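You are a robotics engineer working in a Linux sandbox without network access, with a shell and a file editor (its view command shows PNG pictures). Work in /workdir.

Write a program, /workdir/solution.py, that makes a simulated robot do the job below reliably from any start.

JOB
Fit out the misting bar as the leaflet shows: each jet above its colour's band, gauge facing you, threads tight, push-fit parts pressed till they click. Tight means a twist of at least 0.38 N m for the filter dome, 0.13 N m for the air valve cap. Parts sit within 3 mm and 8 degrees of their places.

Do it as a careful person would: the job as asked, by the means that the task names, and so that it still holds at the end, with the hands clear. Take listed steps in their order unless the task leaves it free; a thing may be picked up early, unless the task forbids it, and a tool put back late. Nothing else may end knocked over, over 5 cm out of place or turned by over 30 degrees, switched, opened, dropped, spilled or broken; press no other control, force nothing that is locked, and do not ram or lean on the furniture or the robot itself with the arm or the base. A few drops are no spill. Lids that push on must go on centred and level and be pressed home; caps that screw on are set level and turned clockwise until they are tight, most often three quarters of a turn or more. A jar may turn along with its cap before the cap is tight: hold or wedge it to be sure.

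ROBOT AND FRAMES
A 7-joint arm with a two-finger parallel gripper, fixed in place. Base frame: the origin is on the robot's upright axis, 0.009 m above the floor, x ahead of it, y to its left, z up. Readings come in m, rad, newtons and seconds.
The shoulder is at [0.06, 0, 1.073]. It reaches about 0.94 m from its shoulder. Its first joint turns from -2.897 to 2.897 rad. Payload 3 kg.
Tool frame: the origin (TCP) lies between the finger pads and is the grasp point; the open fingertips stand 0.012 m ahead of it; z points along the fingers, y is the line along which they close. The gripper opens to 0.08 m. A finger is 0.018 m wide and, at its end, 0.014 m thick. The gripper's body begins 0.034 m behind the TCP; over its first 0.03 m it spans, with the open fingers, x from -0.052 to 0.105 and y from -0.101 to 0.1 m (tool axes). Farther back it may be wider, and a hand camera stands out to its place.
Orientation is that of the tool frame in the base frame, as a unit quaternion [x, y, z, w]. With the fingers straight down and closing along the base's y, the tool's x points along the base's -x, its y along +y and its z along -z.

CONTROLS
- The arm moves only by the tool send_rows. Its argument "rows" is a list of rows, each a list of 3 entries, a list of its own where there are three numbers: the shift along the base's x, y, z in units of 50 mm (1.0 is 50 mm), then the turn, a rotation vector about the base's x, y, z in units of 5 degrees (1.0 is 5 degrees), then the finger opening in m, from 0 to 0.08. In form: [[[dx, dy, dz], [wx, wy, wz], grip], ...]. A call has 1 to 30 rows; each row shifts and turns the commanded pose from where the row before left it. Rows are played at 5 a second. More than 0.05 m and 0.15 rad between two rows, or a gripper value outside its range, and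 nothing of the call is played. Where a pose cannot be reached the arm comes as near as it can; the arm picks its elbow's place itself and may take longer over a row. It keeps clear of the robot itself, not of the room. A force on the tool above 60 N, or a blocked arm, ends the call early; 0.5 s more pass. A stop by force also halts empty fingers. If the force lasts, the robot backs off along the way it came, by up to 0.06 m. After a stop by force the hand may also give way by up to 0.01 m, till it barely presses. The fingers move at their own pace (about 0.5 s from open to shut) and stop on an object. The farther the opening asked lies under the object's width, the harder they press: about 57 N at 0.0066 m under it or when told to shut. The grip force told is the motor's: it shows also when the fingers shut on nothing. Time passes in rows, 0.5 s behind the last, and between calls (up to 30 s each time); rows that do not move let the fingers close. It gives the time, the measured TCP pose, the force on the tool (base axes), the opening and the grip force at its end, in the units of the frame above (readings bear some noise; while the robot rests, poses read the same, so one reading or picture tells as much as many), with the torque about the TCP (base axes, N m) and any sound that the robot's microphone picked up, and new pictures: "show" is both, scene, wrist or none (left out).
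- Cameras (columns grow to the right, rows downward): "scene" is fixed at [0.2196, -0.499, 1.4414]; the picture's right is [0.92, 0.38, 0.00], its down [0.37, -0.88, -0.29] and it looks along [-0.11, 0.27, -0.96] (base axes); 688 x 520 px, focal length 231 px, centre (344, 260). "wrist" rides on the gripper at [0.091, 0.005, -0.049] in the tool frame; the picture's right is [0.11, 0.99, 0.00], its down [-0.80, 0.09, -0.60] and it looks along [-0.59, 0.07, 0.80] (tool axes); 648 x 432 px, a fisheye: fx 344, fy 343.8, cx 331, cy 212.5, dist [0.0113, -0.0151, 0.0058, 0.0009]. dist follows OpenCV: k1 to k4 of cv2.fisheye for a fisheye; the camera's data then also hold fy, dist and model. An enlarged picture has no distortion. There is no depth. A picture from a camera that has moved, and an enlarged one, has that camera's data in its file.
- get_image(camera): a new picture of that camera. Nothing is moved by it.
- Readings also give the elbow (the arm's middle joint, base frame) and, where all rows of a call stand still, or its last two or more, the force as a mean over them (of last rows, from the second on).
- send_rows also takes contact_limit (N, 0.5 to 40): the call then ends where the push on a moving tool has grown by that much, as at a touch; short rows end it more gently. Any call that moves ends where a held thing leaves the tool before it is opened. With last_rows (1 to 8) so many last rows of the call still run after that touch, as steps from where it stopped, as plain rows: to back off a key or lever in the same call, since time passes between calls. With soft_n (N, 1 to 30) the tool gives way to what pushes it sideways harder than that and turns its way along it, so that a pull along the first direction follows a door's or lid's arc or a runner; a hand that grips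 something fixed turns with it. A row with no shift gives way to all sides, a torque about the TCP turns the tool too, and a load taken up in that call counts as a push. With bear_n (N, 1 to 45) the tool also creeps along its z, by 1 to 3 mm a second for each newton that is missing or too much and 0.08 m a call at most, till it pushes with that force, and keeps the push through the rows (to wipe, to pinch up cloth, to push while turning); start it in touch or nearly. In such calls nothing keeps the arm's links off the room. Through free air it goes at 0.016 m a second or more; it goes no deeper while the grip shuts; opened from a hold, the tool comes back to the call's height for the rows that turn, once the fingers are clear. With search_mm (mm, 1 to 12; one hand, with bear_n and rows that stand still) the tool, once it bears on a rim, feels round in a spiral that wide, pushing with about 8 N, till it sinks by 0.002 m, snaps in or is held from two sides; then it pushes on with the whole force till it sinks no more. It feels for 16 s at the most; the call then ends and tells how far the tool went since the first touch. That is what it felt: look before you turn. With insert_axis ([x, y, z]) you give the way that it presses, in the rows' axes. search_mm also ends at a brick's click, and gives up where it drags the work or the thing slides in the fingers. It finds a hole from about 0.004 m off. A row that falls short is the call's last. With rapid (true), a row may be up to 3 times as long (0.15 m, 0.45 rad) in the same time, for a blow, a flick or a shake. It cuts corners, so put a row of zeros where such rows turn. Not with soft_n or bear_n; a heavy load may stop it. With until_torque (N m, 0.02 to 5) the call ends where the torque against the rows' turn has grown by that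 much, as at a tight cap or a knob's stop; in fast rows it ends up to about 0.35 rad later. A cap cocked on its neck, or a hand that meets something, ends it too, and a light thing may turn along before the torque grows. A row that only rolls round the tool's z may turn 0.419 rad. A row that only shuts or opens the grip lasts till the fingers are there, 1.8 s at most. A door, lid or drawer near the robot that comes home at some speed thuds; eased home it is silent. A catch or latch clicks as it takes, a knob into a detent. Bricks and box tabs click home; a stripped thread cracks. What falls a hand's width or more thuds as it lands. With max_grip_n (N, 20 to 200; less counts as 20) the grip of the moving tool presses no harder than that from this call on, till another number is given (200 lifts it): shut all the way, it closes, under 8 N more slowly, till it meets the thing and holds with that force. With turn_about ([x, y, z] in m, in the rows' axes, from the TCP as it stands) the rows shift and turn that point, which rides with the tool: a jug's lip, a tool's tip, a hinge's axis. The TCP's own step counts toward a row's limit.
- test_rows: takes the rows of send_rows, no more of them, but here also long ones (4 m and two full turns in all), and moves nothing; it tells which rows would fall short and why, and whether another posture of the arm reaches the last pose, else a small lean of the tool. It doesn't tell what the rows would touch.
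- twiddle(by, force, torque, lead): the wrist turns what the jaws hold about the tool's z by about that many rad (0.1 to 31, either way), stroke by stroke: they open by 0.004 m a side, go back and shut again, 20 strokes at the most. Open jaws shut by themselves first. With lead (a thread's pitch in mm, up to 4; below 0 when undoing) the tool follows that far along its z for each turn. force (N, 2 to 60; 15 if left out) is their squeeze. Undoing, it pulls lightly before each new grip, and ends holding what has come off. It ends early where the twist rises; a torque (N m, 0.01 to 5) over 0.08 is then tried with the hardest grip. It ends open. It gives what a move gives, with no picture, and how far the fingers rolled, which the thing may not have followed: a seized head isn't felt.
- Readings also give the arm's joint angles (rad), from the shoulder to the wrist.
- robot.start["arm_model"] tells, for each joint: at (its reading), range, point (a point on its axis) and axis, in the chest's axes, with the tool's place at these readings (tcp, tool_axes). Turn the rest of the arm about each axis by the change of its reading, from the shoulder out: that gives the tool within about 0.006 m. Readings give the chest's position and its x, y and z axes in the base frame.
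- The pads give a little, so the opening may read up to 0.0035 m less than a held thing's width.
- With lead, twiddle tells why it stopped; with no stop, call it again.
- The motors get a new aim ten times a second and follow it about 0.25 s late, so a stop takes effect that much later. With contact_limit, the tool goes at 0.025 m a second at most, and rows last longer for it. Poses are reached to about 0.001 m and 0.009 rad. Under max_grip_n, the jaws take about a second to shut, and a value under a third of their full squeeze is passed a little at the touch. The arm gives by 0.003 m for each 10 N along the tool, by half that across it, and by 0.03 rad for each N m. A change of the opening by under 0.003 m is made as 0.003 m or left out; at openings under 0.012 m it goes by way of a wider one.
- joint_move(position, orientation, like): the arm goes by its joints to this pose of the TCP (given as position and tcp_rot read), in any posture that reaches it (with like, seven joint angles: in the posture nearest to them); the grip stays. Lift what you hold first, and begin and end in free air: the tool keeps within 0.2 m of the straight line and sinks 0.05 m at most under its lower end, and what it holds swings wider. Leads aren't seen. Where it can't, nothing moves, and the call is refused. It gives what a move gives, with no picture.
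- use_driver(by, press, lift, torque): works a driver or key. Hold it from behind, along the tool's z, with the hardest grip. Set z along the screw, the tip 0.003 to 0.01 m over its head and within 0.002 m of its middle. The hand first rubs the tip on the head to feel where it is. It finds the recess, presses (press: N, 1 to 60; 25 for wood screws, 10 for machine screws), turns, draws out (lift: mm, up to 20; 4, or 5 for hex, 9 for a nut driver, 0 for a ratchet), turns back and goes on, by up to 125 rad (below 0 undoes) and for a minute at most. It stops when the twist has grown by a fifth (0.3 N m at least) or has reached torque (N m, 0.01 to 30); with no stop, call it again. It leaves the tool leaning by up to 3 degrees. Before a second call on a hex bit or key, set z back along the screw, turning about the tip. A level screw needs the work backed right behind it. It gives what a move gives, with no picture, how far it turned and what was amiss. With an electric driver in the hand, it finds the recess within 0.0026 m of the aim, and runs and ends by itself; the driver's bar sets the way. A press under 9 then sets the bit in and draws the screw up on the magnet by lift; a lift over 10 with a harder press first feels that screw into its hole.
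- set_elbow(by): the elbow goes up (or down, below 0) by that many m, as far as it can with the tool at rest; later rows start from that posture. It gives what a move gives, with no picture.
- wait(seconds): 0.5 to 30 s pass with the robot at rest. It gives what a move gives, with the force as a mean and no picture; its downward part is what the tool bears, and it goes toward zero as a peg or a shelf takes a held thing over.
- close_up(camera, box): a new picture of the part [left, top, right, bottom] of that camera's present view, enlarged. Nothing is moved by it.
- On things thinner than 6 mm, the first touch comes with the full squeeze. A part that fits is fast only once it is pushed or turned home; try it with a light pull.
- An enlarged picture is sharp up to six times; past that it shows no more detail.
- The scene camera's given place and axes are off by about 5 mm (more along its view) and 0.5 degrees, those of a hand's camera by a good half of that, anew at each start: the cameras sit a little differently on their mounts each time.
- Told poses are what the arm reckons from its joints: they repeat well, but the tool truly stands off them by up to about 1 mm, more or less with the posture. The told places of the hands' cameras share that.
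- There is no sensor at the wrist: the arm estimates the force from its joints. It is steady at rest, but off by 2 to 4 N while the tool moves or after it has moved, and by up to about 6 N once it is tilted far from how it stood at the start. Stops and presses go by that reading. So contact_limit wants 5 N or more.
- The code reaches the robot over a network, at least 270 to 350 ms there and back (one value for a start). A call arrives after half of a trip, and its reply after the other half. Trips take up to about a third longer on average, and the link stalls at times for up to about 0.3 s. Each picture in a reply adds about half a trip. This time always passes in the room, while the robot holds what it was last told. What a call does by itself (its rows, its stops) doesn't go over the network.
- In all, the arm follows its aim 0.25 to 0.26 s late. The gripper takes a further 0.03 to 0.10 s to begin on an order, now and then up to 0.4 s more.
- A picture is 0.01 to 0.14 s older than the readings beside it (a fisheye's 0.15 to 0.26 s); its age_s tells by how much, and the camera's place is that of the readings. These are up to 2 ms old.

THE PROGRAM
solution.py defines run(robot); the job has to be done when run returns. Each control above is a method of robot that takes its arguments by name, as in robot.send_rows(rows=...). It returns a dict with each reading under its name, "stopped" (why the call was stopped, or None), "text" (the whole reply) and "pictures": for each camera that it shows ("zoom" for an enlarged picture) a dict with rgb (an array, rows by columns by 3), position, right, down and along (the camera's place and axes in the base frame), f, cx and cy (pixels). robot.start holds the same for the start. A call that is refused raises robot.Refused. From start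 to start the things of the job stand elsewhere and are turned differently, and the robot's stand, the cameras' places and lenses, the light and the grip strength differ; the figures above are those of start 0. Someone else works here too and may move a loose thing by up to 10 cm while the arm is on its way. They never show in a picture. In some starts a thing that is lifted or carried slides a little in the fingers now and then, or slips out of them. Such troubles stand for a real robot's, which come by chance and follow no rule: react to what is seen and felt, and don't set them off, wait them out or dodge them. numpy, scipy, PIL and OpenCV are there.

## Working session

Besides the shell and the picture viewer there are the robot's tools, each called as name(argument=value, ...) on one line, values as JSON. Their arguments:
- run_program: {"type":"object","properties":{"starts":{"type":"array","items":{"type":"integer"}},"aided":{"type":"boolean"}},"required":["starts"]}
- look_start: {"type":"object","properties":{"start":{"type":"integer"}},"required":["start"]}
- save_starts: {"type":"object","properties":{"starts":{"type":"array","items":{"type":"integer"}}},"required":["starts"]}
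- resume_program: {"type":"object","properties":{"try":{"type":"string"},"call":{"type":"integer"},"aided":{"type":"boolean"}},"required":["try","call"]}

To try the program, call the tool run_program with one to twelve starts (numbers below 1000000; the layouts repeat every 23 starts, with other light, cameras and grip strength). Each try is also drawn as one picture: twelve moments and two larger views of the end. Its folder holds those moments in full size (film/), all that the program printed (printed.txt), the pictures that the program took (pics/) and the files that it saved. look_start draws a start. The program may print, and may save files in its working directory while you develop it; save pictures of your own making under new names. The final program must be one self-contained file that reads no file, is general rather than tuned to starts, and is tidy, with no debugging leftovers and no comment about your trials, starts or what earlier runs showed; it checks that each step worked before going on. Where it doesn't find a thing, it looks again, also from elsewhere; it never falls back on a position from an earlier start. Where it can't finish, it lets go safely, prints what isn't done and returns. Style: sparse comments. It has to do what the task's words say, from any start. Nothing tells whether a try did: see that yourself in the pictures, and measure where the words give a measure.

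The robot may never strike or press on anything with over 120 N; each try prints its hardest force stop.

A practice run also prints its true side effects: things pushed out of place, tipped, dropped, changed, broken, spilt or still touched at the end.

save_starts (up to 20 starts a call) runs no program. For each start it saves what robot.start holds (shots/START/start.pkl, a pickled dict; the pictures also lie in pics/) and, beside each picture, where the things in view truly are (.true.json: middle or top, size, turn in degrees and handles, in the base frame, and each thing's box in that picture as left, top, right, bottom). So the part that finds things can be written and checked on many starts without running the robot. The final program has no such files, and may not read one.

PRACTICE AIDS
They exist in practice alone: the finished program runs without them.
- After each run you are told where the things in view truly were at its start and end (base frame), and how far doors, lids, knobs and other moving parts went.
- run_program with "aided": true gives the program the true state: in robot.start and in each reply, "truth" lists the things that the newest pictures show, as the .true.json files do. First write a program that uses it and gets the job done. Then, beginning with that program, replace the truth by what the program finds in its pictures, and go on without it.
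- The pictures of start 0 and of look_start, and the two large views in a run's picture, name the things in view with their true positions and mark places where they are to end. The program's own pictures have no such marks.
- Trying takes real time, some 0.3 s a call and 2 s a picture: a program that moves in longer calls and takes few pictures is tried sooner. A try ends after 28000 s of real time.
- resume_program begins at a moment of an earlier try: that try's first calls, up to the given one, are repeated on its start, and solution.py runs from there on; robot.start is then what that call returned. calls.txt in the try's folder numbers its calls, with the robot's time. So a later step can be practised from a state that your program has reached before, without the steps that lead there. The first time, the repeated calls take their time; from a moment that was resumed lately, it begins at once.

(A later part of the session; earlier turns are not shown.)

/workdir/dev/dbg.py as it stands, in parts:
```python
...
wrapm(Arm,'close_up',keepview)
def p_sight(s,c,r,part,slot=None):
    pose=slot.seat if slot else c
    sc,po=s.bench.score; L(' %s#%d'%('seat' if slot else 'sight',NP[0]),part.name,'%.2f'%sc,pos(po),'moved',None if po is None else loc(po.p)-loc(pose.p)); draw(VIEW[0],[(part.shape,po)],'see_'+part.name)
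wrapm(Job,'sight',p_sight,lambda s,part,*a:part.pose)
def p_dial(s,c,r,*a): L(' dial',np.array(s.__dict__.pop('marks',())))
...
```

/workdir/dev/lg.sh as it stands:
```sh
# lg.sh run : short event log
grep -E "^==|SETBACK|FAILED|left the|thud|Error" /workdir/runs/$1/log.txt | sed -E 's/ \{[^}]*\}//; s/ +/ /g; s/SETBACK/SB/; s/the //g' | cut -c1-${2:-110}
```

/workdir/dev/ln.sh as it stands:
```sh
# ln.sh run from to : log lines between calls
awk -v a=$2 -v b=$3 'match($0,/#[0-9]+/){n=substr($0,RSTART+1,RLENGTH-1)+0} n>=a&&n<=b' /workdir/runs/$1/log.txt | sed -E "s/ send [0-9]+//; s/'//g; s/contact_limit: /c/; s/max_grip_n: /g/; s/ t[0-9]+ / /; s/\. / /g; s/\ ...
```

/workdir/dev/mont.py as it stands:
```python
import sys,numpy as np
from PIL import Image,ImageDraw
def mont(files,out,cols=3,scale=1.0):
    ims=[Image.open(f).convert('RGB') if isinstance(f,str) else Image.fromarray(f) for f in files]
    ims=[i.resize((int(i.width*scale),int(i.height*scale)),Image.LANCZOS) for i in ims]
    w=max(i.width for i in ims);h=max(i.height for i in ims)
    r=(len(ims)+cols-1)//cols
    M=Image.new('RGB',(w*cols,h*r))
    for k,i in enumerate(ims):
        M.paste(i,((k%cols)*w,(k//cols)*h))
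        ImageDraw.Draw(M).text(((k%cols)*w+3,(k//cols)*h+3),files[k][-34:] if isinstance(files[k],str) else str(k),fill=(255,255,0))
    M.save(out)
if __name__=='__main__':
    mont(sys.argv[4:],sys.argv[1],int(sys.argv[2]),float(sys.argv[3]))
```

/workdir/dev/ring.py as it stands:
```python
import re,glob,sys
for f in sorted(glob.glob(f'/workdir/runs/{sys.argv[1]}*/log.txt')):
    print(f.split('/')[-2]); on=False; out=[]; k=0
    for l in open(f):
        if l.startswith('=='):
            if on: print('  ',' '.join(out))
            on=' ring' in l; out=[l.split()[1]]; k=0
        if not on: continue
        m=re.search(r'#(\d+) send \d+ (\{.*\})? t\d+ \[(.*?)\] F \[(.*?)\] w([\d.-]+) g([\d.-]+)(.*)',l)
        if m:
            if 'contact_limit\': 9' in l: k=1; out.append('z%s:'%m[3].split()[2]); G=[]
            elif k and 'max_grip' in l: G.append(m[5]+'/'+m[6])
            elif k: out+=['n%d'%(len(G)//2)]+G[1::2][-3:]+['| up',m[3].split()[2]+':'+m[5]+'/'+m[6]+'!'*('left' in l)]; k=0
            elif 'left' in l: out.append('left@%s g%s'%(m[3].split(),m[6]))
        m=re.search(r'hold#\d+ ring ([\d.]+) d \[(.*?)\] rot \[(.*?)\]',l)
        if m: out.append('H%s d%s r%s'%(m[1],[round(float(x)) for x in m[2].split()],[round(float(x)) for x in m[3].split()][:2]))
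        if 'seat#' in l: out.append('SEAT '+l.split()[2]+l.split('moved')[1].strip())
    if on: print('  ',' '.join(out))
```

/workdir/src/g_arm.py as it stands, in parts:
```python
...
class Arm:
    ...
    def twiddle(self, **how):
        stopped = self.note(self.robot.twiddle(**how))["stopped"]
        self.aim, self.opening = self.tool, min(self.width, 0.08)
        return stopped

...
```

run_program(starts=[1,6,9,10,11,14,15,16])

```text
start 1: the program ran to its end; ended at 882 s after 403 calls; force stops 1, the hardest at 69 N; side effects: none; picture: runs/035_start1/film.png
truly, at the start (base frame, m): seal ring middle [0.265, 0.566, 0.762], turned -55.0 degrees; valve float middle [0.676, -0.024, 0.754], turned -133.0 degrees; mesh cartridge middle [0.337, 0.347, 0.765], turned 17.0 degrees; filter dome middle [0.316, 0.749, 0.761], turned 34.0 degrees; air valve cap middle [0.186, 0.586, 0.748], turned -34.0 degrees; small pressure gauge middle [0.677, 0.148, 0.747], turned 104.0 degrees; mist riser middle [0.505, 0.283, 0.779], turned -109.0 degrees; mist riser middle [0.537, 0.235, 0.779], turned -86.0 degrees; mist riser middle [0.568, 0.187, 0.779], turned 159.0 degrees; mist riser middle [0.6, 0.139, 0.779], turned 16.0 degrees; blue jet middle [0.482, 0.407, 0.745], turned -155.0 degrees; orange jet middle [0.765, 0.276, 0.745], turned -88.0 degrees; green jet middle [0.501, 0.098, 0.745], turned 180.0 degrees; red jet middle [0.546, -0.02, 0.745], turned 63.0 degrees; mist spreader middle [0.414, 0.491, 0.745], turned -144.0 degrees; mist spreader middle [0.464, 0.117, 0.745], turned -6.0 degrees
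truly, at the end (base frame, m): seal ring middle [0.482, 0.556, 0.794], turned -68.0 degrees; valve float middle [0.69, 0.24, 0.804], turned -115.0 degrees; filter dome middle [0.482, 0.556, 0.827], turned 128.0 degrees; air valve cap middle [0.69, 0.24, 0.814], turned -179.0 degrees; small pressure gauge middle [0.677, 0.148, 0.747], turned 104.0 degrees; mist riser middle [0.505, 0.283, 0.779], turned -109.0 degrees; mist riser middle [0.537, 0.235, 0.779], turned -86.0 degrees; mist riser middle [0.568, 0.187, 0.779], turned 159.0 degrees; mist riser middle [0.6, 0.139, 0.779], turned 16.0 degrees; blue jet middle [0.482, 0.407, 0.745], turned -155.0 degrees; orange jet middle [0.765, 0.276, 0.745], turned -88.0 degrees; green jet middle [0.501, 0.098, 0.745], turned 180.0 degrees; red jet middle [0.546, -0.02, 0.745], turned 63.0 degrees; mist spreader middle [0.414, 0.491, 0.745], turned -144.0 degrees; mist spreader middle [0.666, 0.398, 0.745], turned -84.0 degrees; mist spreader middle [0.464, 0.117, 0.745], turned -6.0 degrees
the arm did not get through (out of reach)
the dome is not where it was expected
the dome is not where it was expected
there is no room to grip the dome
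3, in <lambda>
    if not self.attempt(lambda: self.advance(part, slot)):
                                ~~~~~~~~~~~~^^^^^^^^^^^^
  File "solution.py", line 1960, in new
    try: r=old(s,*a,**k)
           ~~~^^^^^^^^^^
  File "solution.py", line 1809, in advance
    return self.make_room(part)
           ~~~~~~~~~~~~~~^^^^^^
  File "solution.py", line 1633, in make_room
    self.sight(part, view=view)
    ~~~~~~~~~~^^^^^^^^^^^^^^^^^
  File "solution.py", line 1959, in new
    c=pre(s,*a,**k) if pre else None
      ~~~^^^^^^^^^^
TypeError: <lambda>() got an unexpected keyword argument 'view'

start 6: the program ran to its end; ended at 1043 s after 456 calls; force stops 0; side effects: none; picture: runs/035_start6/film.png
truly, at the start (base frame, m): seal ring middle [0.167, 0.58, 0.759], turned 95.0 degrees; valve float middle [0.084, 0.56, 0.751], turned -94.0 degrees; mesh cartridge middle [0.206, 0.659, 0.762], turned 42.0 degrees; filter dome middle [0.161, 0.709, 0.757], turned 23.0 degrees; air valve cap middle [0.705, 0.212, 0.746], turned 139.0 degrees; small pressure gauge middle [0.299, 0.461, 0.744], turned 175.0 degrees; mist riser middle [0.396, 0.363, 0.775], turned -131.0 degrees; mist riser middle [0.412, 0.31, 0.775], turned 2.0 degrees; mist riser middle [0.429, 0.256, 0.775], turned 145.0 degrees; mist riser middle [0.446, 0.203, 0.775], turned 136.0 degrees; blue jet middle [0.393, 0.53, 0.749], turned 68.0 degrees; orange jet middle [0.184, 0.436, 0.742], turned 93.0 degrees; green jet middle [0.647, 0.3, 0.742], turned -135.0 degrees; red jet middle [0.682, 0.327, 0.742], turned 127.0 degrees; mist spreader middle [0.446, 0.364, 0.743], turned 28.0 degrees; mist spreader middle [0.587, 0.166, 0.743], turned -162.0 degrees
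truly, at the end (base frame, m): seal ring middle [0.33, 0.661, 0.79], turned 56.0 degrees; filter dome middle [0.33, 0.661, 0.822], turned 15.0 degrees; air valve cap middle [0.548, 0.364, 0.809], turned -176.0 degrees; small pressure gauge middle [0.369, 0.608, 0.808], turned -53.0 degrees; mist riser middle [0.405, 0.559, 0.813], turned -125.0 degrees; mist riser middle [0.441, 0.511, 0.813], turned 24.0 degrees; mist riser middle [0.477, 0.462, 0.813], turned 151.0 degrees; mist riser middle [0.512, 0.413, 0.813], turned 157.0 degrees; blue jet middle [0.405, 0.559, 0.856], turned -95.0 degrees; orange jet middle [0.441, 0.511, 0.856], turned -148.0 degrees; green jet middle [0.477, 0.462, 0.856], turned -115.0 degrees; red jet middle [0.512, 0.413, 0.856], turned -160.0 degrees; mist spreader middle [0.441, 0.511, 0.871], turned 65.0 degrees; mist spreader middle [0.477, 0.462, 0.871], turned -149.0 degrees; mist spreader middle [0.405, 0.559, 0.871], turned -122.0 degrees; mist spreader middle [0.512, 0.413, 0.871], turned 166.0 degrees
The misting bar is fitted out.

start 9: the program ran to its end; ended at 1111 s after 505 calls; force stops 0; side effects: none; picture: runs/035_start9/film.png
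truly, at the start (base frame, m): seal ring middle [0.197, 0.564, 0.765], turned 119.0 degrees; valve float middle [0.751, 0.277, 0.756], turned 105.0 degrees; mesh cartridge middle [0.302, 0.615, 0.768], turned 166.0 degrees; filter dome middle [0.253, 0.795, 0.763], turned 77.0 degrees; air valve cap middle [0.443, 0.434, 0.75], turned -41.0 degrees; small pressure gauge middle [0.147, 0.764, 0.749], turned 1.0 degrees; mist riser middle [0.49, 0.391, 0.783], turned 136.0 degrees; mist riser middle [0.529, 0.344, 0.783], turned 84.0 degrees; mist riser middle [0.568, 0.297, 0.783], turned -20.0 degrees; mist riser middle [0.607, 0.25, 0.783], turned 122.0 degrees; blue jet middle [0.664, 0.247, 0.746], turned 13.0 degrees; orange jet middle [0.327, 0.439, 0.746], turned 51.0 degrees; green jet middle [0.71, 0.137, 0.746], turned -63.0 degrees; red jet middle [0.378, 0.269, 0.746], turned -167.0 degrees; mist spreader middle [0.397, 0.458, 0.747], turned 168.0 degrees; mist spreader middle [0.33, 0.536, 0.747], turned -178.0 degrees
truly, at the end (base frame, m): seal ring middle [0.374, 0.681, 0.799], turned 149.0 degrees; filter dome middle [0.374, 0.681, 0.834], turned -170.0 degrees; air valve cap middle [0.648, 0.387, 0.819], turned -180.0 degrees; small pressure gauge middle [0.423, 0.629, 0.818], turned -47.0 degrees; mist riser middle [0.468, 0.581, 0.824], turned 149.0 degrees; mist riser middle [0.513, 0.532, 0.824], turned 97.0 degrees; mist riser middle [0.558, 0.484, 0.824], turned -7.0 degrees; mist riser middle [0.603, 0.435, 0.824], turned 136.0 degrees; blue jet middle [0.468, 0.581, 0.87], turned -155.0 degrees; orange jet middle [0.513, 0.532, 0.87], turned -103.0 degrees; green jet middle [0.558, 0.484, 0.87], turned -106.0 degrees; red jet middle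 [0.603, 0.435, 0.87], turned -152.0 degrees; mist spreader middle [0.513, 0.532, 0.888], turned 165.0 degrees; mist spreader middle [0.468, 0.581, 0.888], turned -180.0 degrees; mist spreader middle [0.558, 0.484, 0.888], turned 166.0 degrees; mist spreader middle [0.603, 0.435, 0.888], turned 178.0 degrees
The misting bar is fitted out.

start 10: the program ran to its end; ended at 1772 s after 891 calls; force stops 0; side effects: none; picture: runs/035_start10/film.png
truly, at the start (base frame, m): seal ring middle [0.339, 0.692, 0.757], turned -79.0 degrees; valve float middle [0.556, 0.017, 0.748], turned -149.0 degrees; mesh cartridge middle [0.401, 0.367, 0.759], turned -10.0 degrees; filter dome middle [0.423, 0.761, 0.755], turned -36.0 degrees; air valve cap middle [0.712, 0.201, 0.743], turned 169.0 degrees; small pressure gauge middle [0.409, 0.549, 0.742], turned -38.0 degrees; mist riser middle [0.479, 0.32, 0.773], turned -65.0 degrees; mist riser middle [0.503, 0.27, 0.773], turned -65.0 degrees; mist riser middle [0.526, 0.219, 0.773], turned -65.0 degrees; mist riser middle [0.549, 0.169, 0.773], turned -65.0 degrees; blue jet middle [0.383, 0.168, 0.739], turned 102.0 degrees; orange jet middle [0.337, 0.522, 0.739], turned 51.0 degrees; green jet middle [0.594, 0.301, 0.747], turned 107.0 degrees; red jet middle [0.49, 0.374, 0.74], turned 27.0 degrees; mist spreader middle [0.354, 0.305, 0.74], turned 58.0 degrees; mist spreader middle [0.518, 0.512, 0.74], turned -52.0 degrees
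truly, at the end (base frame, m): seal ring middle [0.557, 0.616, 0.787], turned -115.0 degrees; filter dome middle [0.558, 0.616, 0.819], turned -114.0 degrees; air valve cap middle [0.636, 0.26, 0.806], turned -160.0 degrees; small pressure gauge middle [0.572, 0.553, 0.805], turned -77.0 degrees; mist riser middle [0.584, 0.494, 0.81], turned -69.0 degrees; mist riser middle [0.597, 0.436, 0.81], turned -54.0 degrees; mist riser middle [0.61, 0.377, 0.81], turned -54.0 degrees; mist riser middle [0.623, 0.318, 0.81], turned -52.0 degrees; blue jet middle [0.584, 0.494, 0.852], turned -138.0 degrees; orange jet middle [0.597, 0.436, 0.852], turned -171.0 degrees; green jet middle [0.61, 0.377, 0.852], turned 104.0 degrees; red jet middle [0.623, 0.318, 0.852], turned 12.0 degrees; mist spreader middle [0.61, 0.377, 0.868], turned 54.0 degrees; mist spreader middle [0.623, 0.318, 0.868], turned -39.0 degrees; mist spreader middle [0.597, 0.436, 0.868], turned 135.0 degrees; mist spreader middle [0.584, 0.494, 0.868], turned -82.0 degrees
the arm did not get through (out of reach)
the arm did not get through (out of reach)
the arm did not get through (out of reach)
The misting bar is fitted out.

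start 11: the program ran to its end; ended at 1022 s after 422 calls; force stops 0; side effects: none; picture: runs/035_start11/film.png
truly, at the start (base frame, m): seal ring middle [0.356, 0.582, 0.766], turned 120.0 degrees; valve float middle [0.606, 0.304, 0.758], turned -140.0 degrees; mesh cartridge middle [0.521, 0.612, 0.769], turned 158.0 degrees; filter dome middle [0.483, 0.443, 0.764], turned 10.0 degrees; air valve cap middle [0.542, 0.327, 0.752], turned 166.0 degrees; small pressure gauge middle [0.436, 0.323, 0.751], turned 19.0 degrees; mist riser middle [0.621, 0.249, 0.783], turned -118.0 degrees; mist riser middle [0.646, 0.197, 0.783], turned -42.0 degrees; mist riser middle [0.671, 0.145, 0.783], turned -93.0 degrees; mist riser middle [0.696, 0.093, 0.783], turned 118.0 degrees; blue jet middle [0.841, 0.016, 0.748], turned -121.0 degrees; orange jet middle [0.789, 0.133, 0.748], turned -32.0 degrees; green jet middle [0.498, 0.217, 0.748], turned 42.0 degrees; red jet middle [0.532, 0.171, 0.748], turned -81.0 degrees; mist spreader middle [0.508, 0.298, 0.749], turned -13.0 degrees; mist spreader middle [0.692, 0.302, 0.757], turned 38.0 degrees
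truly, at the end (base frame, m): seal ring middle [0.336, 0.591, 0.781], turned 66.0 degrees; valve float middle [0.795, 0.223, 0.808], turned 168.0 degrees; mesh cartridge middle [0.521, 0.612, 0.769], turned 158.0 degrees; filter dome middle [0.483, 0.443, 0.764], turned 10.0 degrees; air valve cap middle [0.542, 0.327, 0.752], turned 166.0 degrees; small pressure gauge middle [0.436, 0.323, 0.751], turned 19.0 degrees; mist riser middle [0.621, 0.249, 0.783], turned -118.0 degrees; mist riser middle [0.646, 0.197, 0.783], turned -42.0 degrees; mist riser middle [0.671, 0.145, 0.783], turned -93.0 degrees; mist riser middle [0.696, 0.093, 0.783], turned 118.0 degrees; blue jet middle [0.841, 0.016, 0.748], turned -121.0 degrees; orange jet middle [0.789, 0.133, 0.748], turned -32.0 degrees; green jet middle [0.498, 0.217, 0.748], turned 42.0 degrees; red jet middle [0.532, 0.171, 0.748], turned -81.0 degrees; mist spreader middle [0.508, 0.298, 0.749], turned -13.0 degrees; mist spreader middle [0.548, 0.406, 0.749], turned 38.0 degrees
the ring slides in the fingers
the ring is not where it was expected
the ring is not to be found
the ring is not to be found
the ring is not where it was expected
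the ring is not where it was expected
the ring is not to be found
FAILED ring
Not fitted: ring, cartridge, cap, dome, gauge, riser, riser, riser, riser, blue jet, orange jet, green jet, red jet, spreader, spreader, spreader, spreader

start 14: the program ran to its end; ended at 1032 s after 442 calls; force stops 0; side effects: none; picture: runs/035_start14/film.png
truly, at the start (base frame, m): seal ring middle [0.342, 0.42, 0.773], turned 151.0 degrees; valve float middle [0.504, 0.19, 0.765], turned -164.0 degrees; mesh cartridge middle [0.752, -0.012, 0.776], turned -65.0 degrees; filter dome middle [0.487, 0.603, 0.771], turned -83.0 degrees; air valve cap middle [0.843, -0.025, 0.759], turned -36.0 degrees; small pressure gauge middle [0.331, 0.529, 0.758], turned 125.0 degrees; mist riser middle [0.636, 0.191, 0.79], turned 68.0 degrees; mist riser middle [0.669, 0.145, 0.79], turned -146.0 degrees; mist riser middle [0.702, 0.099, 0.79], turned 54.0 degrees; mist riser middle [0.734, 0.052, 0.79], turned -157.0 degrees; blue jet middle [0.64, -0.063, 0.756], turned -92.0 degrees; orange jet middle [0.716, 0.305, 0.763], turned 98.0 degrees; green jet middle [0.824, 0.022, 0.756], turned 8.0 degrees; red jet middle [0.813, 0.111, 0.756], turned -66.0 degrees; mist spreader middle [0.581, 0.294, 0.756], turned 4.0 degrees; mist spreader middle [0.513, 0.274, 0.756], turned -4.0 degrees
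truly, at the end (base frame, m): seal ring middle [0.533, 0.503, 0.804], turned 155.0 degrees; filter dome middle [0.534, 0.503, 0.837], turned 103.0 degrees; air valve cap middle [0.745, 0.194, 0.824], turned -117.0 degrees; small pressure gauge middle [0.571, 0.448, 0.822], turned -55.0 degrees; mist riser middle [0.606, 0.397, 0.828], turned 88.0 degrees; mist riser middle [0.641, 0.346, 0.828], turned -142.0 degrees; mist riser middle [0.675, 0.295, 0.828], turned 73.0 degrees; mist riser middle [0.71, 0.245, 0.828], turned -137.0 degrees; blue jet middle [0.606, 0.397, 0.871], turned -161.0 degrees; orange jet middle [0.641, 0.346, 0.871], turned 158.0 degrees; green jet middle [0.675, 0.295, 0.871], turned -131.0 degrees; red jet middle [0.71, 0.245, 0.871], turned -148.0 degrees; mist spreader middle [0.675, 0.295, 0.887], turned -6.0 degrees; mist spreader middle [0.606, 0.397, 0.887], turned 2.0 degrees; mist spreader middle [0.641, 0.346, 0.887], turned -52.0 degrees; mist spreader middle [0.71, 0.245, 0.887], turned 69.0 degrees
the arm did not get through (out of reach)
The misting bar is fitted out.

start 15: the program ran to its end; ended at 1223 s after 534 calls; force stops 0; side effects: none; picture: runs/035_start15/film.png
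truly, at the start (base frame, m): seal ring middle [0.131, 0.633, 0.77], turned -60.0 degrees; valve float middle [0.546, 0.187, 0.76], turned -89.0 degrees; mesh cartridge middle [0.292, 0.666, 0.773], turned -6.0 degrees; filter dome middle [0.217, 0.807, 0.768], turned -156.0 degrees; air valve cap middle [0.631, 0.358, 0.763], turned -109.0 degrees; small pressure gauge middle [0.75, 0.269, 0.753], turned 88.0 degrees; mist riser middle [0.452, 0.425, 0.787], turned 157.0 degrees; mist riser middle [0.493, 0.381, 0.787], turned 168.0 degrees; mist riser middle [0.535, 0.338, 0.787], turned -77.0 degrees; mist riser middle [0.577, 0.294, 0.787], turned -167.0 degrees; blue jet middle [0.452, 0.532, 0.751], turned -105.0 degrees; orange jet middle [0.378, 0.311, 0.751], turned 168.0 degrees; green jet middle [0.598, 0.149, 0.751], turned 88.0 degrees; red jet middle [0.567, 0.382, 0.751], turned -23.0 degrees; mist spreader middle [0.33, 0.424, 0.752], turned 87.0 degrees; mist spreader middle [0.388, 0.487, 0.752], turned -139.0 degrees
truly, at the end (base frame, m): valve float middle [0.634, 0.409, 0.813], turned -78.0 degrees; filter dome middle [0.373, 0.708, 0.837], turned -17.0 degrees; air valve cap middle [0.634, 0.409, 0.823], turned 35.0 degrees; small pressure gauge middle [0.419, 0.655, 0.822], turned -49.0 degrees; mist riser middle [0.505, 0.556, 0.827], turned 179.0 degrees; mist riser middle [0.548, 0.507, 0.827], turned -66.0 degrees; mist riser middle [0.591, 0.458, 0.827], turned -161.0 degrees; orange jet middle [0.505, 0.556, 0.874], turned -115.0 degrees; green jet middle [0.548, 0.507, 0.874], turned -139.0 degrees; red jet middle [0.591, 0.458, 0.874], turned -127.0 degrees; mist spreader middle [0.505, 0.556, 0.891], turned 83.0 degrees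; mist spreader middle [0.462, 0.606, 0.891], turned -143.0 degrees; mist spreader middle [0.693, 0.485, 0.752], turned -12.0 degrees; mist spreader middle [0.548, 0.507, 0.891], turned -27.0 degrees; leaflet middle [0.713, 0.703, 0.868], turned -44.0 degrees; misting parts block middle [0.491, 0.337, 0.75], turned -46.0 degrees
the blue jet has slipped out of the fingers
3, in <lambda>
    if not self.attempt(lambda: self.advance(part, slot)):
                                ~~~~~~~~~~~~^^^^^^^^^^^^
  File "solution.py", line 1960, in new
    try: r=old(s,*a,**k)
           ~~~^^^^^^^^^^
  File "solution.py", line 1809, in advance
    return self.make_room(part)
           ~~~~~~~~~~~~~~^^^^^^
  File "solution.py", line 1633, in make_room
    self.sight(part, view=view)
    ~~~~~~~~~~^^^^^^^^^^^^^^^^^
  File "solution.py", line 1959, in new
    c=pre(s,*a,**k) if pre else None
      ~~~^^^^^^^^^^
TypeError: <lambda>() got an unexpected keyword argument 'view'

start 16: the program ran to its end; ended at 1252 s after 556 calls; force stops 0; side effects: none; picture: runs/035_start16/film.png
truly, at the start (base frame, m): seal ring middle [0.049, 0.551, 0.76], turned 144.0 degrees; valve float middle [0.515, 0.274, 0.75], turned 56.0 degrees; mesh cartridge middle [0.141, 0.703, 0.763], turned -57.0 degrees; filter dome middle [-0.049, 0.63, 0.758], turned 36.0 degrees; air valve cap middle [0.591, 0.12, 0.744], turned -120.0 degrees; small pressure gauge middle [0.307, 0.472, 0.742], turned 0.0 degrees; mist riser middle [0.332, 0.371, 0.779], turned -76.0 degrees; mist riser middle [0.379, 0.326, 0.779], turned -77.0 degrees; mist riser middle [0.425, 0.281, 0.779], turned -156.0 degrees; mist riser middle [0.471, 0.236, 0.779], turned -141.0 degrees; blue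 jet middle [0.354, 0.163, 0.74], turned 112.0 degrees; orange jet middle [0.253, 0.262, 0.74], turned 30.0 degrees; green jet middle [0.501, 0.179, 0.74], turned 20.0 degrees; red jet middle [0.155, 0.604, 0.74], turned -120.0 degrees; mist spreader middle [0.185, 0.442, 0.74], turned 65.0 degrees; mist spreader middle [0.258, 0.517, 0.74], turned 5.0 degrees
truly, at the end (base frame, m): seal ring middle [0.244, 0.677, 0.795], turned 45.0 degrees; filter dome middle [0.244, 0.676, 0.833], turned 2.0 degrees; air valve cap middle [0.525, 0.356, 0.817], turned -47.0 degrees; small pressure gauge middle [0.293, 0.62, 0.816], turned -49.0 degrees; mist riser middle [0.34, 0.567, 0.822], turned -64.0 degrees; mist riser middle [0.386, 0.514, 0.822], turned -66.0 degrees; mist riser middle [0.432, 0.461, 0.822], turned -145.0 degrees; mist riser middle [0.478, 0.409, 0.822], turned -129.0 degrees; blue jet middle [0.34, 0.567, 0.872], turned -94.0 degrees; orange jet middle [0.386, 0.514, 0.872], turned -173.0 degrees; green jet middle [0.432, 0.461, 0.872], turned -157.0 degrees; red jet middle [0.478, 0.409, 0.872], turned -120.0 degrees; mist spreader middle [0.34, 0.567, 0.89], turned 61.0 degrees; mist spreader middle [0.432, 0.461, 0.89], turned 31.0 degrees; mist spreader middle [0.386, 0.514, 0.89], turned -111.0 degrees; mist spreader middle [0.478, 0.409, 0.89], turned 83.0 degrees
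the ring slides in the fingers
the ring slides in the fingers
The misting bar is fitted out.
```

```bash
cd /workdir; sed -i 's/def p_sight(s,c,r,part,slot=None):/def p_sight(s,c,r,part,slot=None,view=None):/; s/lambda s,part,\*a:part.pose)/lambda s,part,*a,**k:part.pose)/' dev/dbg.py; sh dev/lg.sh 035_start1 90 | grep -A14 -m1 "slot 4"; n=$(grep -m1 -B1 "did not get" runs/035_start1/log.txt | grep -o "#[0-9]*" | tr -d '#'); sh dev/ln.sh 035_start1 $((n-8)) $((n+6)) | cut -c1-140; grep -E "force on|lowered" runs/035_start1/log.txt | cut -c1-170
```

```text
== #308 slot 4 dome [-412.8 -33. 22.3] tilt 88.4 az 1
== #350 slot 4 dome [-129.9 0.7 66.7] tilt 1.6 az -79
SB advance arm did not get through (out of reach)
 #366 send 30 t786 [-127.4 -5.6 175.1] F [ 3. -2. 2.] w0.0 g41.3 stopped in row 5: held th
== #371 slot 4 dome [ -60. -166. 0.] tilt 0.0 az -12
SB sight dome is not where it was expected
== #375 slot 4 dome None
SB sight dome is not where it was expected
== #397 slot 4 dome [245.9 8.7 31.8] tilt 90.8 az 0
SB advance there is no room to grip dome
== #401 slot 4 dome [254.2 19.4 6.7] tilt 3.1 az -24
TypeError: <lambda>() got an unexpected keyword argument 'view'
 #356 twid 0 {by: 20, force: 35, lead: 2.5, torque: 0.8} [-157.6 26 105.1] F [ 0 -1 0] w0.0 g31.3 grip shut on nothing 4.102
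 #357 {g200} [-157.5 26.1 105.1] F [ 1 -1 0] w10.1 g0.0 
 #358 [-157.6 25.6 150.3] F [ 0 -1 0] w10.1 g0.1 
 #359 [-129.4 0.5 161.7] F [2 1 1] w62.1 g0.0 
 sight#360 dome 0.81 [-129.4 -0.9 63.3] tilt 2.2 az -55 moved [ 0.5 -1.6 -3.4]
 #361 [-128 -2.3 150.2] F [ 1 -0 1] w62.1 g0.0 
 #362 {c9} [-128 -2.1 105 ] F [ 2 -1 3] w62.1 g0.0 
 #363 {g200} [-129.1 -2.3 104.9] F [-3 -2 4] w46.6 g53.3 
 #364 [-128.9 -2.5 105.4] F [ -7 15 -33] w46.4 g53.2 
SB advance arm did not get through (out of reach)
 #365 [-127.8 -4.8 113.7] F [-3 4 -2] w45.5 g48.0 stopped in row 4: force on tool passed its limit at 69 N (readings are from after stop) 
 #366 [-127.4 -5.6 175.1] F [ 3 -2 2] w0.0 g41.3 stopped in row 5: held thing left tool 
 #367 [ 28.6 -183.6 330 ] F [ 2 -0 0] w0.0 g41.2 
 #368 [ -60.3 -166.1 61.5] F [3 0 2] w0.0 g41.7 
 #369 {c7} [ -60.5 -165.5 41.5] F [ 2 -0 2] w0.0 g41.8 
 #370 {g200} [ -60.5 -165.6 41.6] F [ 2 -0 2] w10.1 g0.0 
 lowered#46: calls 1 tool-lowest [-0.3  0.4 -0.7] allowed 1.5 lean 0
 lowered#102: calls 1 tool-lowest [ 0.6 -0.4  0.2] allowed 1.5 lean 0
 lowered#178: calls 63 tool-lowest [-0.1  0.2  2.7] allowed 1.5 lean 1
 lowered#282: calls 100 tool-lowest [ 0.6 -2.5  1.7] allowed 1.5 lean 1
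 lowered#297: calls 1 tool-lowest [0.1 0.2 6.3] allowed 7.4 lean 0
 lowered#347: calls 27 tool-lowest [-0.8  0.1  7. ] allowed 6.5 lean 45
  #365 send 8  t784 [-127.8   -4.8  113.7] F [-3.  4. -2.] w45.5 g48.0 stopped in row 4: the force on the tool passed its limit at 69 N (the readings are from after the s
```

```bash
cd /workdir && sh dev/ln.sh 035_start1 347 356 | cut -c1-150; sh dev/ln.sh 035_start1 112 285 | grep -E "\{c|hold#|mouth#|seat#" | cut -c1-100; python dev/mont.py /tmp/a.png 3 0.55 runs/035_start1/d285* runs/035_start1/d350* runs/035_start1/d360*
```

```text
 #347 {c10} [-129.1 -2 107.1] F [2 1 1] w46.8 g52.9 TOUCH 
 lowered#347: calls 27 tool-lowest [-0.8 0.1 7 ] allowed 6.5 lean 45
 #348 {g200} [-129.1 -2 107.1] F [2 1 0] w56.9 g0.2 
 #349 [-128.9 -2.1 151.4] F [ 2 -1 -0] w56.9 g0.0 
 seat#350 dome 0.96 [-129.9 0.7 66.7] tilt 1.6 az -79 moved [-0.6 0.7 7.3]
== #350 slot 4 dome [-129.9 0.7 66.7] tilt 1.6 az -79
 #351 [-129.1 1 158 ] F [-1 -1 2] w63.7 g0.1 
 #352 [-129.2 1 146 ] F [-1 0 2] w63.7 g0.1 
 #353 {c9} [-129.4 1 108.7] F [ 2 -2 2] w63.7 g0.0 
 #354 {g200} [-129.8 0.9 108.8] F [ 2 -2 4] w47.3 g53.7 
 #355 twid 0 {by: 20, force: 35, lead: 2.5, torque: 0.8} [-129.7 0.3 102 ] F [1 0 1] w71.3 g0.2 17.802
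 #356 twid 0 {by: 20, force: 35, lead: 2.5, torque: 0.8} [-157.6 26 105.1] F [ 0 -1 0] w0.0 g31.3 grip shut on nothing 4.102
 hold#113 cartridge 0.89 d [0.85 0.66 0.67] rot [ 0.23 -0.69 0 ] grip [0.85 0.66 1.66]
 mouth#114 [-0.73 0.15 0.09] q [ 1.04 0.7 -0.14 1.59 0.12 0.85 -0.04]
 #116 {c8} [-130.1 1.1 117.8] F [0 0 2] w27.4 g25.5 TOUCH 
 #131 {c10} [-129.7 1.3 116.4] F [ 1 -4 11] w27.0 g30.9 
 #152 {c10} [-129.3 1.9 115 ] F [ 1 -3 9] w27.0 g30.5 
 #178 {c10} [-129.7 1.4 113.9] F [-1 -4 8] w27.0 g30.6 
 hold#180 cartridge 0.89 d [ 0.14 -0.02 -0.1 ] rot [-0.15 0.1 -0 ] grip [0.99 0.65 1.56]
 mouth#181 [-0.75 0.13 -0.02] q [ 1.01 0.71 -0.11 1.57 0.1 0.87 -0.03]
 #183 {c8} [-130.3 1.1 117.5] F [ 1 -2 3] w27.0 g30.3 TOUCH 
 #208 {c10} [-129.5 0.1 116.2] F [-2 -2 9] w27.0 g30.5 
 #232 {c10} [-129.5 -0.1 114.7] F [ 3 -1 8] w27.0 g30.9 
 #256 {c10} [-129.4 -0.9 113.4] F [ 0 -0 7] w27.0 g30.0 
 #282 {c10} [-129.1 -1.2 112.7] F [ 2 -1 5] w27.0 g30.7 
 seat#285 cartridge 0.70 [-130.2 0.6 58.3] tilt 1.7 az -69 moved [-0.9 0.6 0.8]
```

View /tmp/a.png

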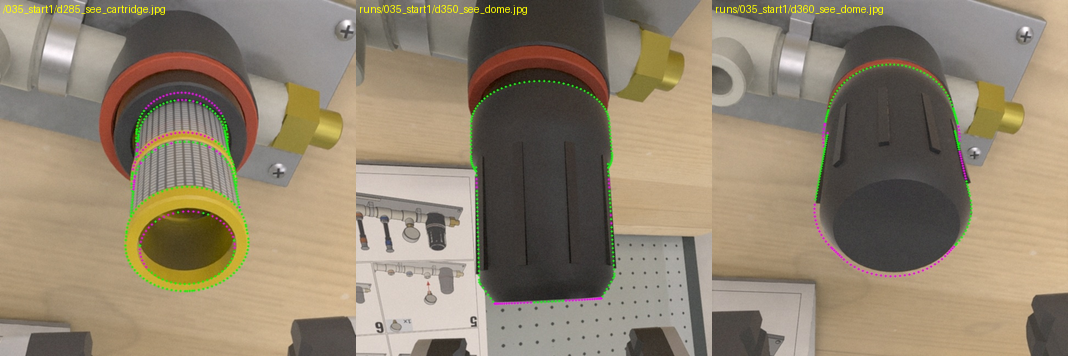

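```bash
cd /workdir && cat > solution.py <<'E'
import numpy as np
def run(robot):
    print(np.round(robot.start["joint angles"],2))
    for k in range(2):
        r=robot.twiddle(by=20, force=35, lead=2.5, torque=0.8)
        print(r["text"][:900].replace('\n',' | '))
E
grep -h twid runs/035*/log.txt runs/023*/log.txt | sed -E "s/.*torque': ([0-9.]+).* g[0-9.]+ /\1 /" | sed 's/the twist at the wrist rose to the torque asked for/T/' | tr '\n' ';'
```

```text
0.35 T  13.666;0.8   17.802;0.8 the grip shut on nothing  4.102;0.35 T  12.322;0.8   17.575;0.8 T  4.695;0.35 T  14.853;0.8 T  13.806;0.35 T  13.038;0.8 T  15.708;0.35 T  11.886;0.8 T  14.888;0.35 T  12.322;0.8 T  14.853;0.35 T  13.928;0.8   17.628;0.8 T  0.209;0.35 T  10.804;0.8 T  14.172;0.35 T  15.027;0.8 T  13.823;0.35 T  12.27;0.8 T  16.074;0.35 T  10.455;0.8 T  15.324;0.35 T  13.771;0.8 T  13.806;0.35 T  11.537;0.8 T  15.987;0.35 T  14.957;0.8 T  13.683;0.35 T  14.853;0.8 T  15.882;
```

resume_program(try="035_start1", call=354)

```text
start 1: the program ran to its end; ended at 751 s after 2 calls; force stops 0; side effects: the hand isn't clear of mb bowl; picture: runs/036_start1/film.png
truly, at the start (base frame, m): seal ring middle [0.265, 0.566, 0.762], turned -55.0 degrees; valve float middle [0.676, -0.024, 0.754], turned -133.0 degrees; mesh cartridge middle [0.337, 0.347, 0.765], turned 17.0 degrees; filter dome middle [0.316, 0.749, 0.761], turned 34.0 degrees; air valve cap middle [0.186, 0.586, 0.748], turned -34.0 degrees; small pressure gauge middle [0.677, 0.148, 0.747], turned 104.0 degrees; mist riser middle [0.505, 0.283, 0.779], turned -109.0 degrees; mist riser middle [0.537, 0.235, 0.779], turned -86.0 degrees; mist riser middle [0.568, 0.187, 0.779], turned 159.0 degrees;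 mist riser middle [0.6, 0.139, 0.779], turned 16.0 degrees; blue jet middle [0.482, 0.407, 0.745], turned -155.0 degrees; orange jet middle [0.765, 0.276, 0.745], turned -88.0 degrees; green jet middle [0.501, 0.098, 0.745], turned 180.0 degrees; red jet middle [0.546, -0.02, 0.745], turned 63.0 degrees; mist spreader middle [0.414, 0.491, 0.745], turned -144.0 degrees; mist spreader middle [0.464, 0.117, 0.745], turned -6.0 degrees
truly, at the end (base frame, m): seal ring middle [0.482, 0.556, 0.794], turned -68.0 degrees; filter dome middle [0.482, 0.556, 0.827], turned 128.0 degrees; air valve cap middle [0.69, 0.24, 0.814], turned -179.0 degrees; small pressure gauge middle [0.677, 0.148, 0.747], turned 104.0 degrees; mist riser middle [0.505, 0.283, 0.779], turned -109.0 degrees; mist riser middle [0.537, 0.235, 0.779], turned -86.0 degrees; mist riser middle [0.568, 0.187, 0.779], turned 159.0 degrees; mist riser middle [0.6, 0.139, 0.779], turned 16.0 degrees; blue jet middle [0.482, 0.407, 0.745], turned -155.0 degrees; orange jet middle [0.765, 0.276, 0.745], turned -88.0 degrees; green jet middle [0.501, 0.098, 0.745], turned 180.0 degrees; red jet middle [0.546, -0.02, 0.745], turned 63.0 degrees; mist spreader middle [0.414, 0.491, 0.745], turned -144.0 degrees; mist spreader middle [0.666, 0.398, 0.745], turned -84.0 degrees; mist spreader middle [0.464, 0.117, 0.745], turned -6.0 degrees; gauge block middle [0.291, 0.545, 0.752], turned -38.0 degrees
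[ 1.02  0.74 -0.12  1.58  0.1   0.83 -0.06]
time: 717.8 | position: [0.4821, 0.5558, 0.8392] | tcp_rot: [0.556, 0.831, 0.004, -0.007] | ft_force: [0.2, -0.4, 1.9] | mean force: [0.12, -0.49, 1.74] | torque: [0.05, 0.08, -0.02] | gripper_width: 0.0715 | grip_force: 0.1 | joint angles: [1.08, 0.75, -0.192, 1.59, 0.199, 0.815, 1.981] | elbow: [0.203, 0.2352, 1.249] | chest position: [0.0, -0.0001, 1.073] | chest axes: [[1.0, 0.0, 0.0], [0.0, 1.0, 0.0], [0.0, 0.0, 1.0]] | fingers rolled: 17.802 | strokes: 7
time: 751.2 | position: [0.482, 0.5559, 0.8387] | tcp_rot: [-0.104, 0.995, -0.001, -0.006] | ft_force: [1.3, -2.3, 0.9] | mean force: [1.07, -2.19, 0.81] | torque: [0.29, 0.21, 0.08] | gripper_width: 0.0715 | grip_force: 0.0 | joint angles: [0.855, 0.749, 0.077, 1.578, -0.061, 0.827, 0.744] | elbow: [0.236, 0.2119, 1.2489] | chest position: [0.0, -0.0001, 1.073] | chest axes: [[1.0, 0.0, 0.0], [0.0, 1.0, 0.0], [0.0, 0.0, 1.0]] | fingers rolled: 1.1 | strokes: 4 | stopped: the twist at the wrist rose to the torque asked for
```

```bash
cd /workdir && python dev/ring.py 035 | cut -c1-150 | grep -v "^   #[0-9]*$"; grep -E "sight#.*ring" runs/035_start11/log.txt | cut -c1-90; python dev/mont.py /tmp/a.png 3 0.5 $(ls runs/035_start11/*see_ring* | sed -n 2,4p)
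```

```text
035_start1
   #49 z28.7: n12 50.6/0.1 50.2/3.8 50.4/1.2 | up 37.8:50.4/0.9 H0.96 d[-1, 0, 0] r[0, 0] H0.96 d[0, 0, 0] r[0, 0] SEAT 0.99[ 0.  -0.1  0.2]
035_start10
   #60 z28.1: n12 48.4/0.1 48.1/3.6 48.3/0.6 | up 37.4:48.3/1.0 H0.96 d[0, 0, 1] r[0, 0] H0.96 d[0, 0, 0] r[0, 0] SEAT 0.99[ 0.2 -0.8  4.8]
   #110 z67.1: n2 53.0/0.3 60.0/0.0 | up 112.2:60.0/0.1 z67.2: n2 53.0/0.0 60.0/0.0 | up 111.9:60.0/0.1 SEAT 0.99[ 0.3 -0.7  4.3]
   #131 z66.8: n2 53.0/0.0 60.0/0.1 | up 111.8:60.0/0.0 z67.2: n2 53.0/0.0 60.0/0.0 | up 111.4:60.0/0.0 SEAT 0.93[-0.5 -0.2 -1. ]
035_start11
   #60 z28.4: n4 51.0/0.1 51.0/0.1 50.4/1.1 | up 37.6:50.4/1.0
035_start14
   #59 z28.9: n10 49.9/0.1 49.9/0.0 49.2/1.7 | up 37.7:49.0/0.6 H0.97 d[0, 0, 2] r[0, 0] H0.96 d[0, 0, 0] r[0, 0] SEAT 0.93[-0.2 -0.1 -0.8]
035_start15
   #51 z29.6: n27 53.1/0.3 53.1/2.4 53.1/0.8 | up 38.4:53.1/0.1 H0.95 d[0, 0, 0] r[0, 0] H0.95 d[0, 0, 0] r[0, 0] SEAT 0.84[ 0.9  0.4 -2.8]
035_start16
   #47 z30.2: n15 56.6/0.1 56.2/4.9 56.6/1.0 | up 39.2:56.2/1.0
   #97 z33.6: n6 57.3/0.1 56.9/4.4 56.9/1.5 | up 42.8:56.9/2.0
   #131 z33.4: n1 56.9/0.7 | up 41.9:56.9/1.3 H0.95 d[-1, -1, 3] r[0, 0] H0.93 d[0, 1, 0] r[0, 0] SEAT 0.99[-0.4 -0.2 -0.6]
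035_start6
   #59 z28.: n7 49.6/0.1 49.0/2.2 49.1/0.7 | up 37.:49.1/0.8 H0.96 d[0, 0, 1] r[-1, -3] H0.95 d[0, 0, 0] r[0, 0] SEAT 0.98[ 0.5  0.3 -1.1]
035_start9
   #47 z29.8: n13 53.3/0.1 53.3/4.6 53.3/1.6 | up 39.2:53.3/1.2 H0.95 d[0, 0, 3] r[0, 0] H0.94 d[0, 0, 0] r[0, 0] SEAT 0.97[ 0.6  0.3 -0.7]
 sight#62 ring 0.97 [-300.4 -140.9   24.2] tilt 0.4 az 138 moved [-0.8 -0.6 -0.2]
 sight#64 ring 0.98 [-300.2 -140.7   24.2] tilt 0.3 az 115 moved [0.2 0.2 0. ]
 sight#66 ring 0.98 [-300.2 -140.7   24.4] tilt 0.3 az 156 moved [0.  0.  0.2]
 sight#94 ring 0.34 [-301.9 -137.3   19. ] tilt 12.7 az -161 moved [-1.9  4.  -4.9]
 sight#282 ring 0.63 [-322.8 -153.    41.1] tilt 9.0 az -167 moved [12.1  9.5 27.6]
 sight#285 ring 0.01 [-321.9 -152.7   41.3] tilt 7.8 az -163 moved [0.9 0.3 0.2]
 sight#345 ring 0.09 [-325.9 -169.4   45.7] tilt 58.5 az 15 moved [ -3.  -15.   12.8]
```

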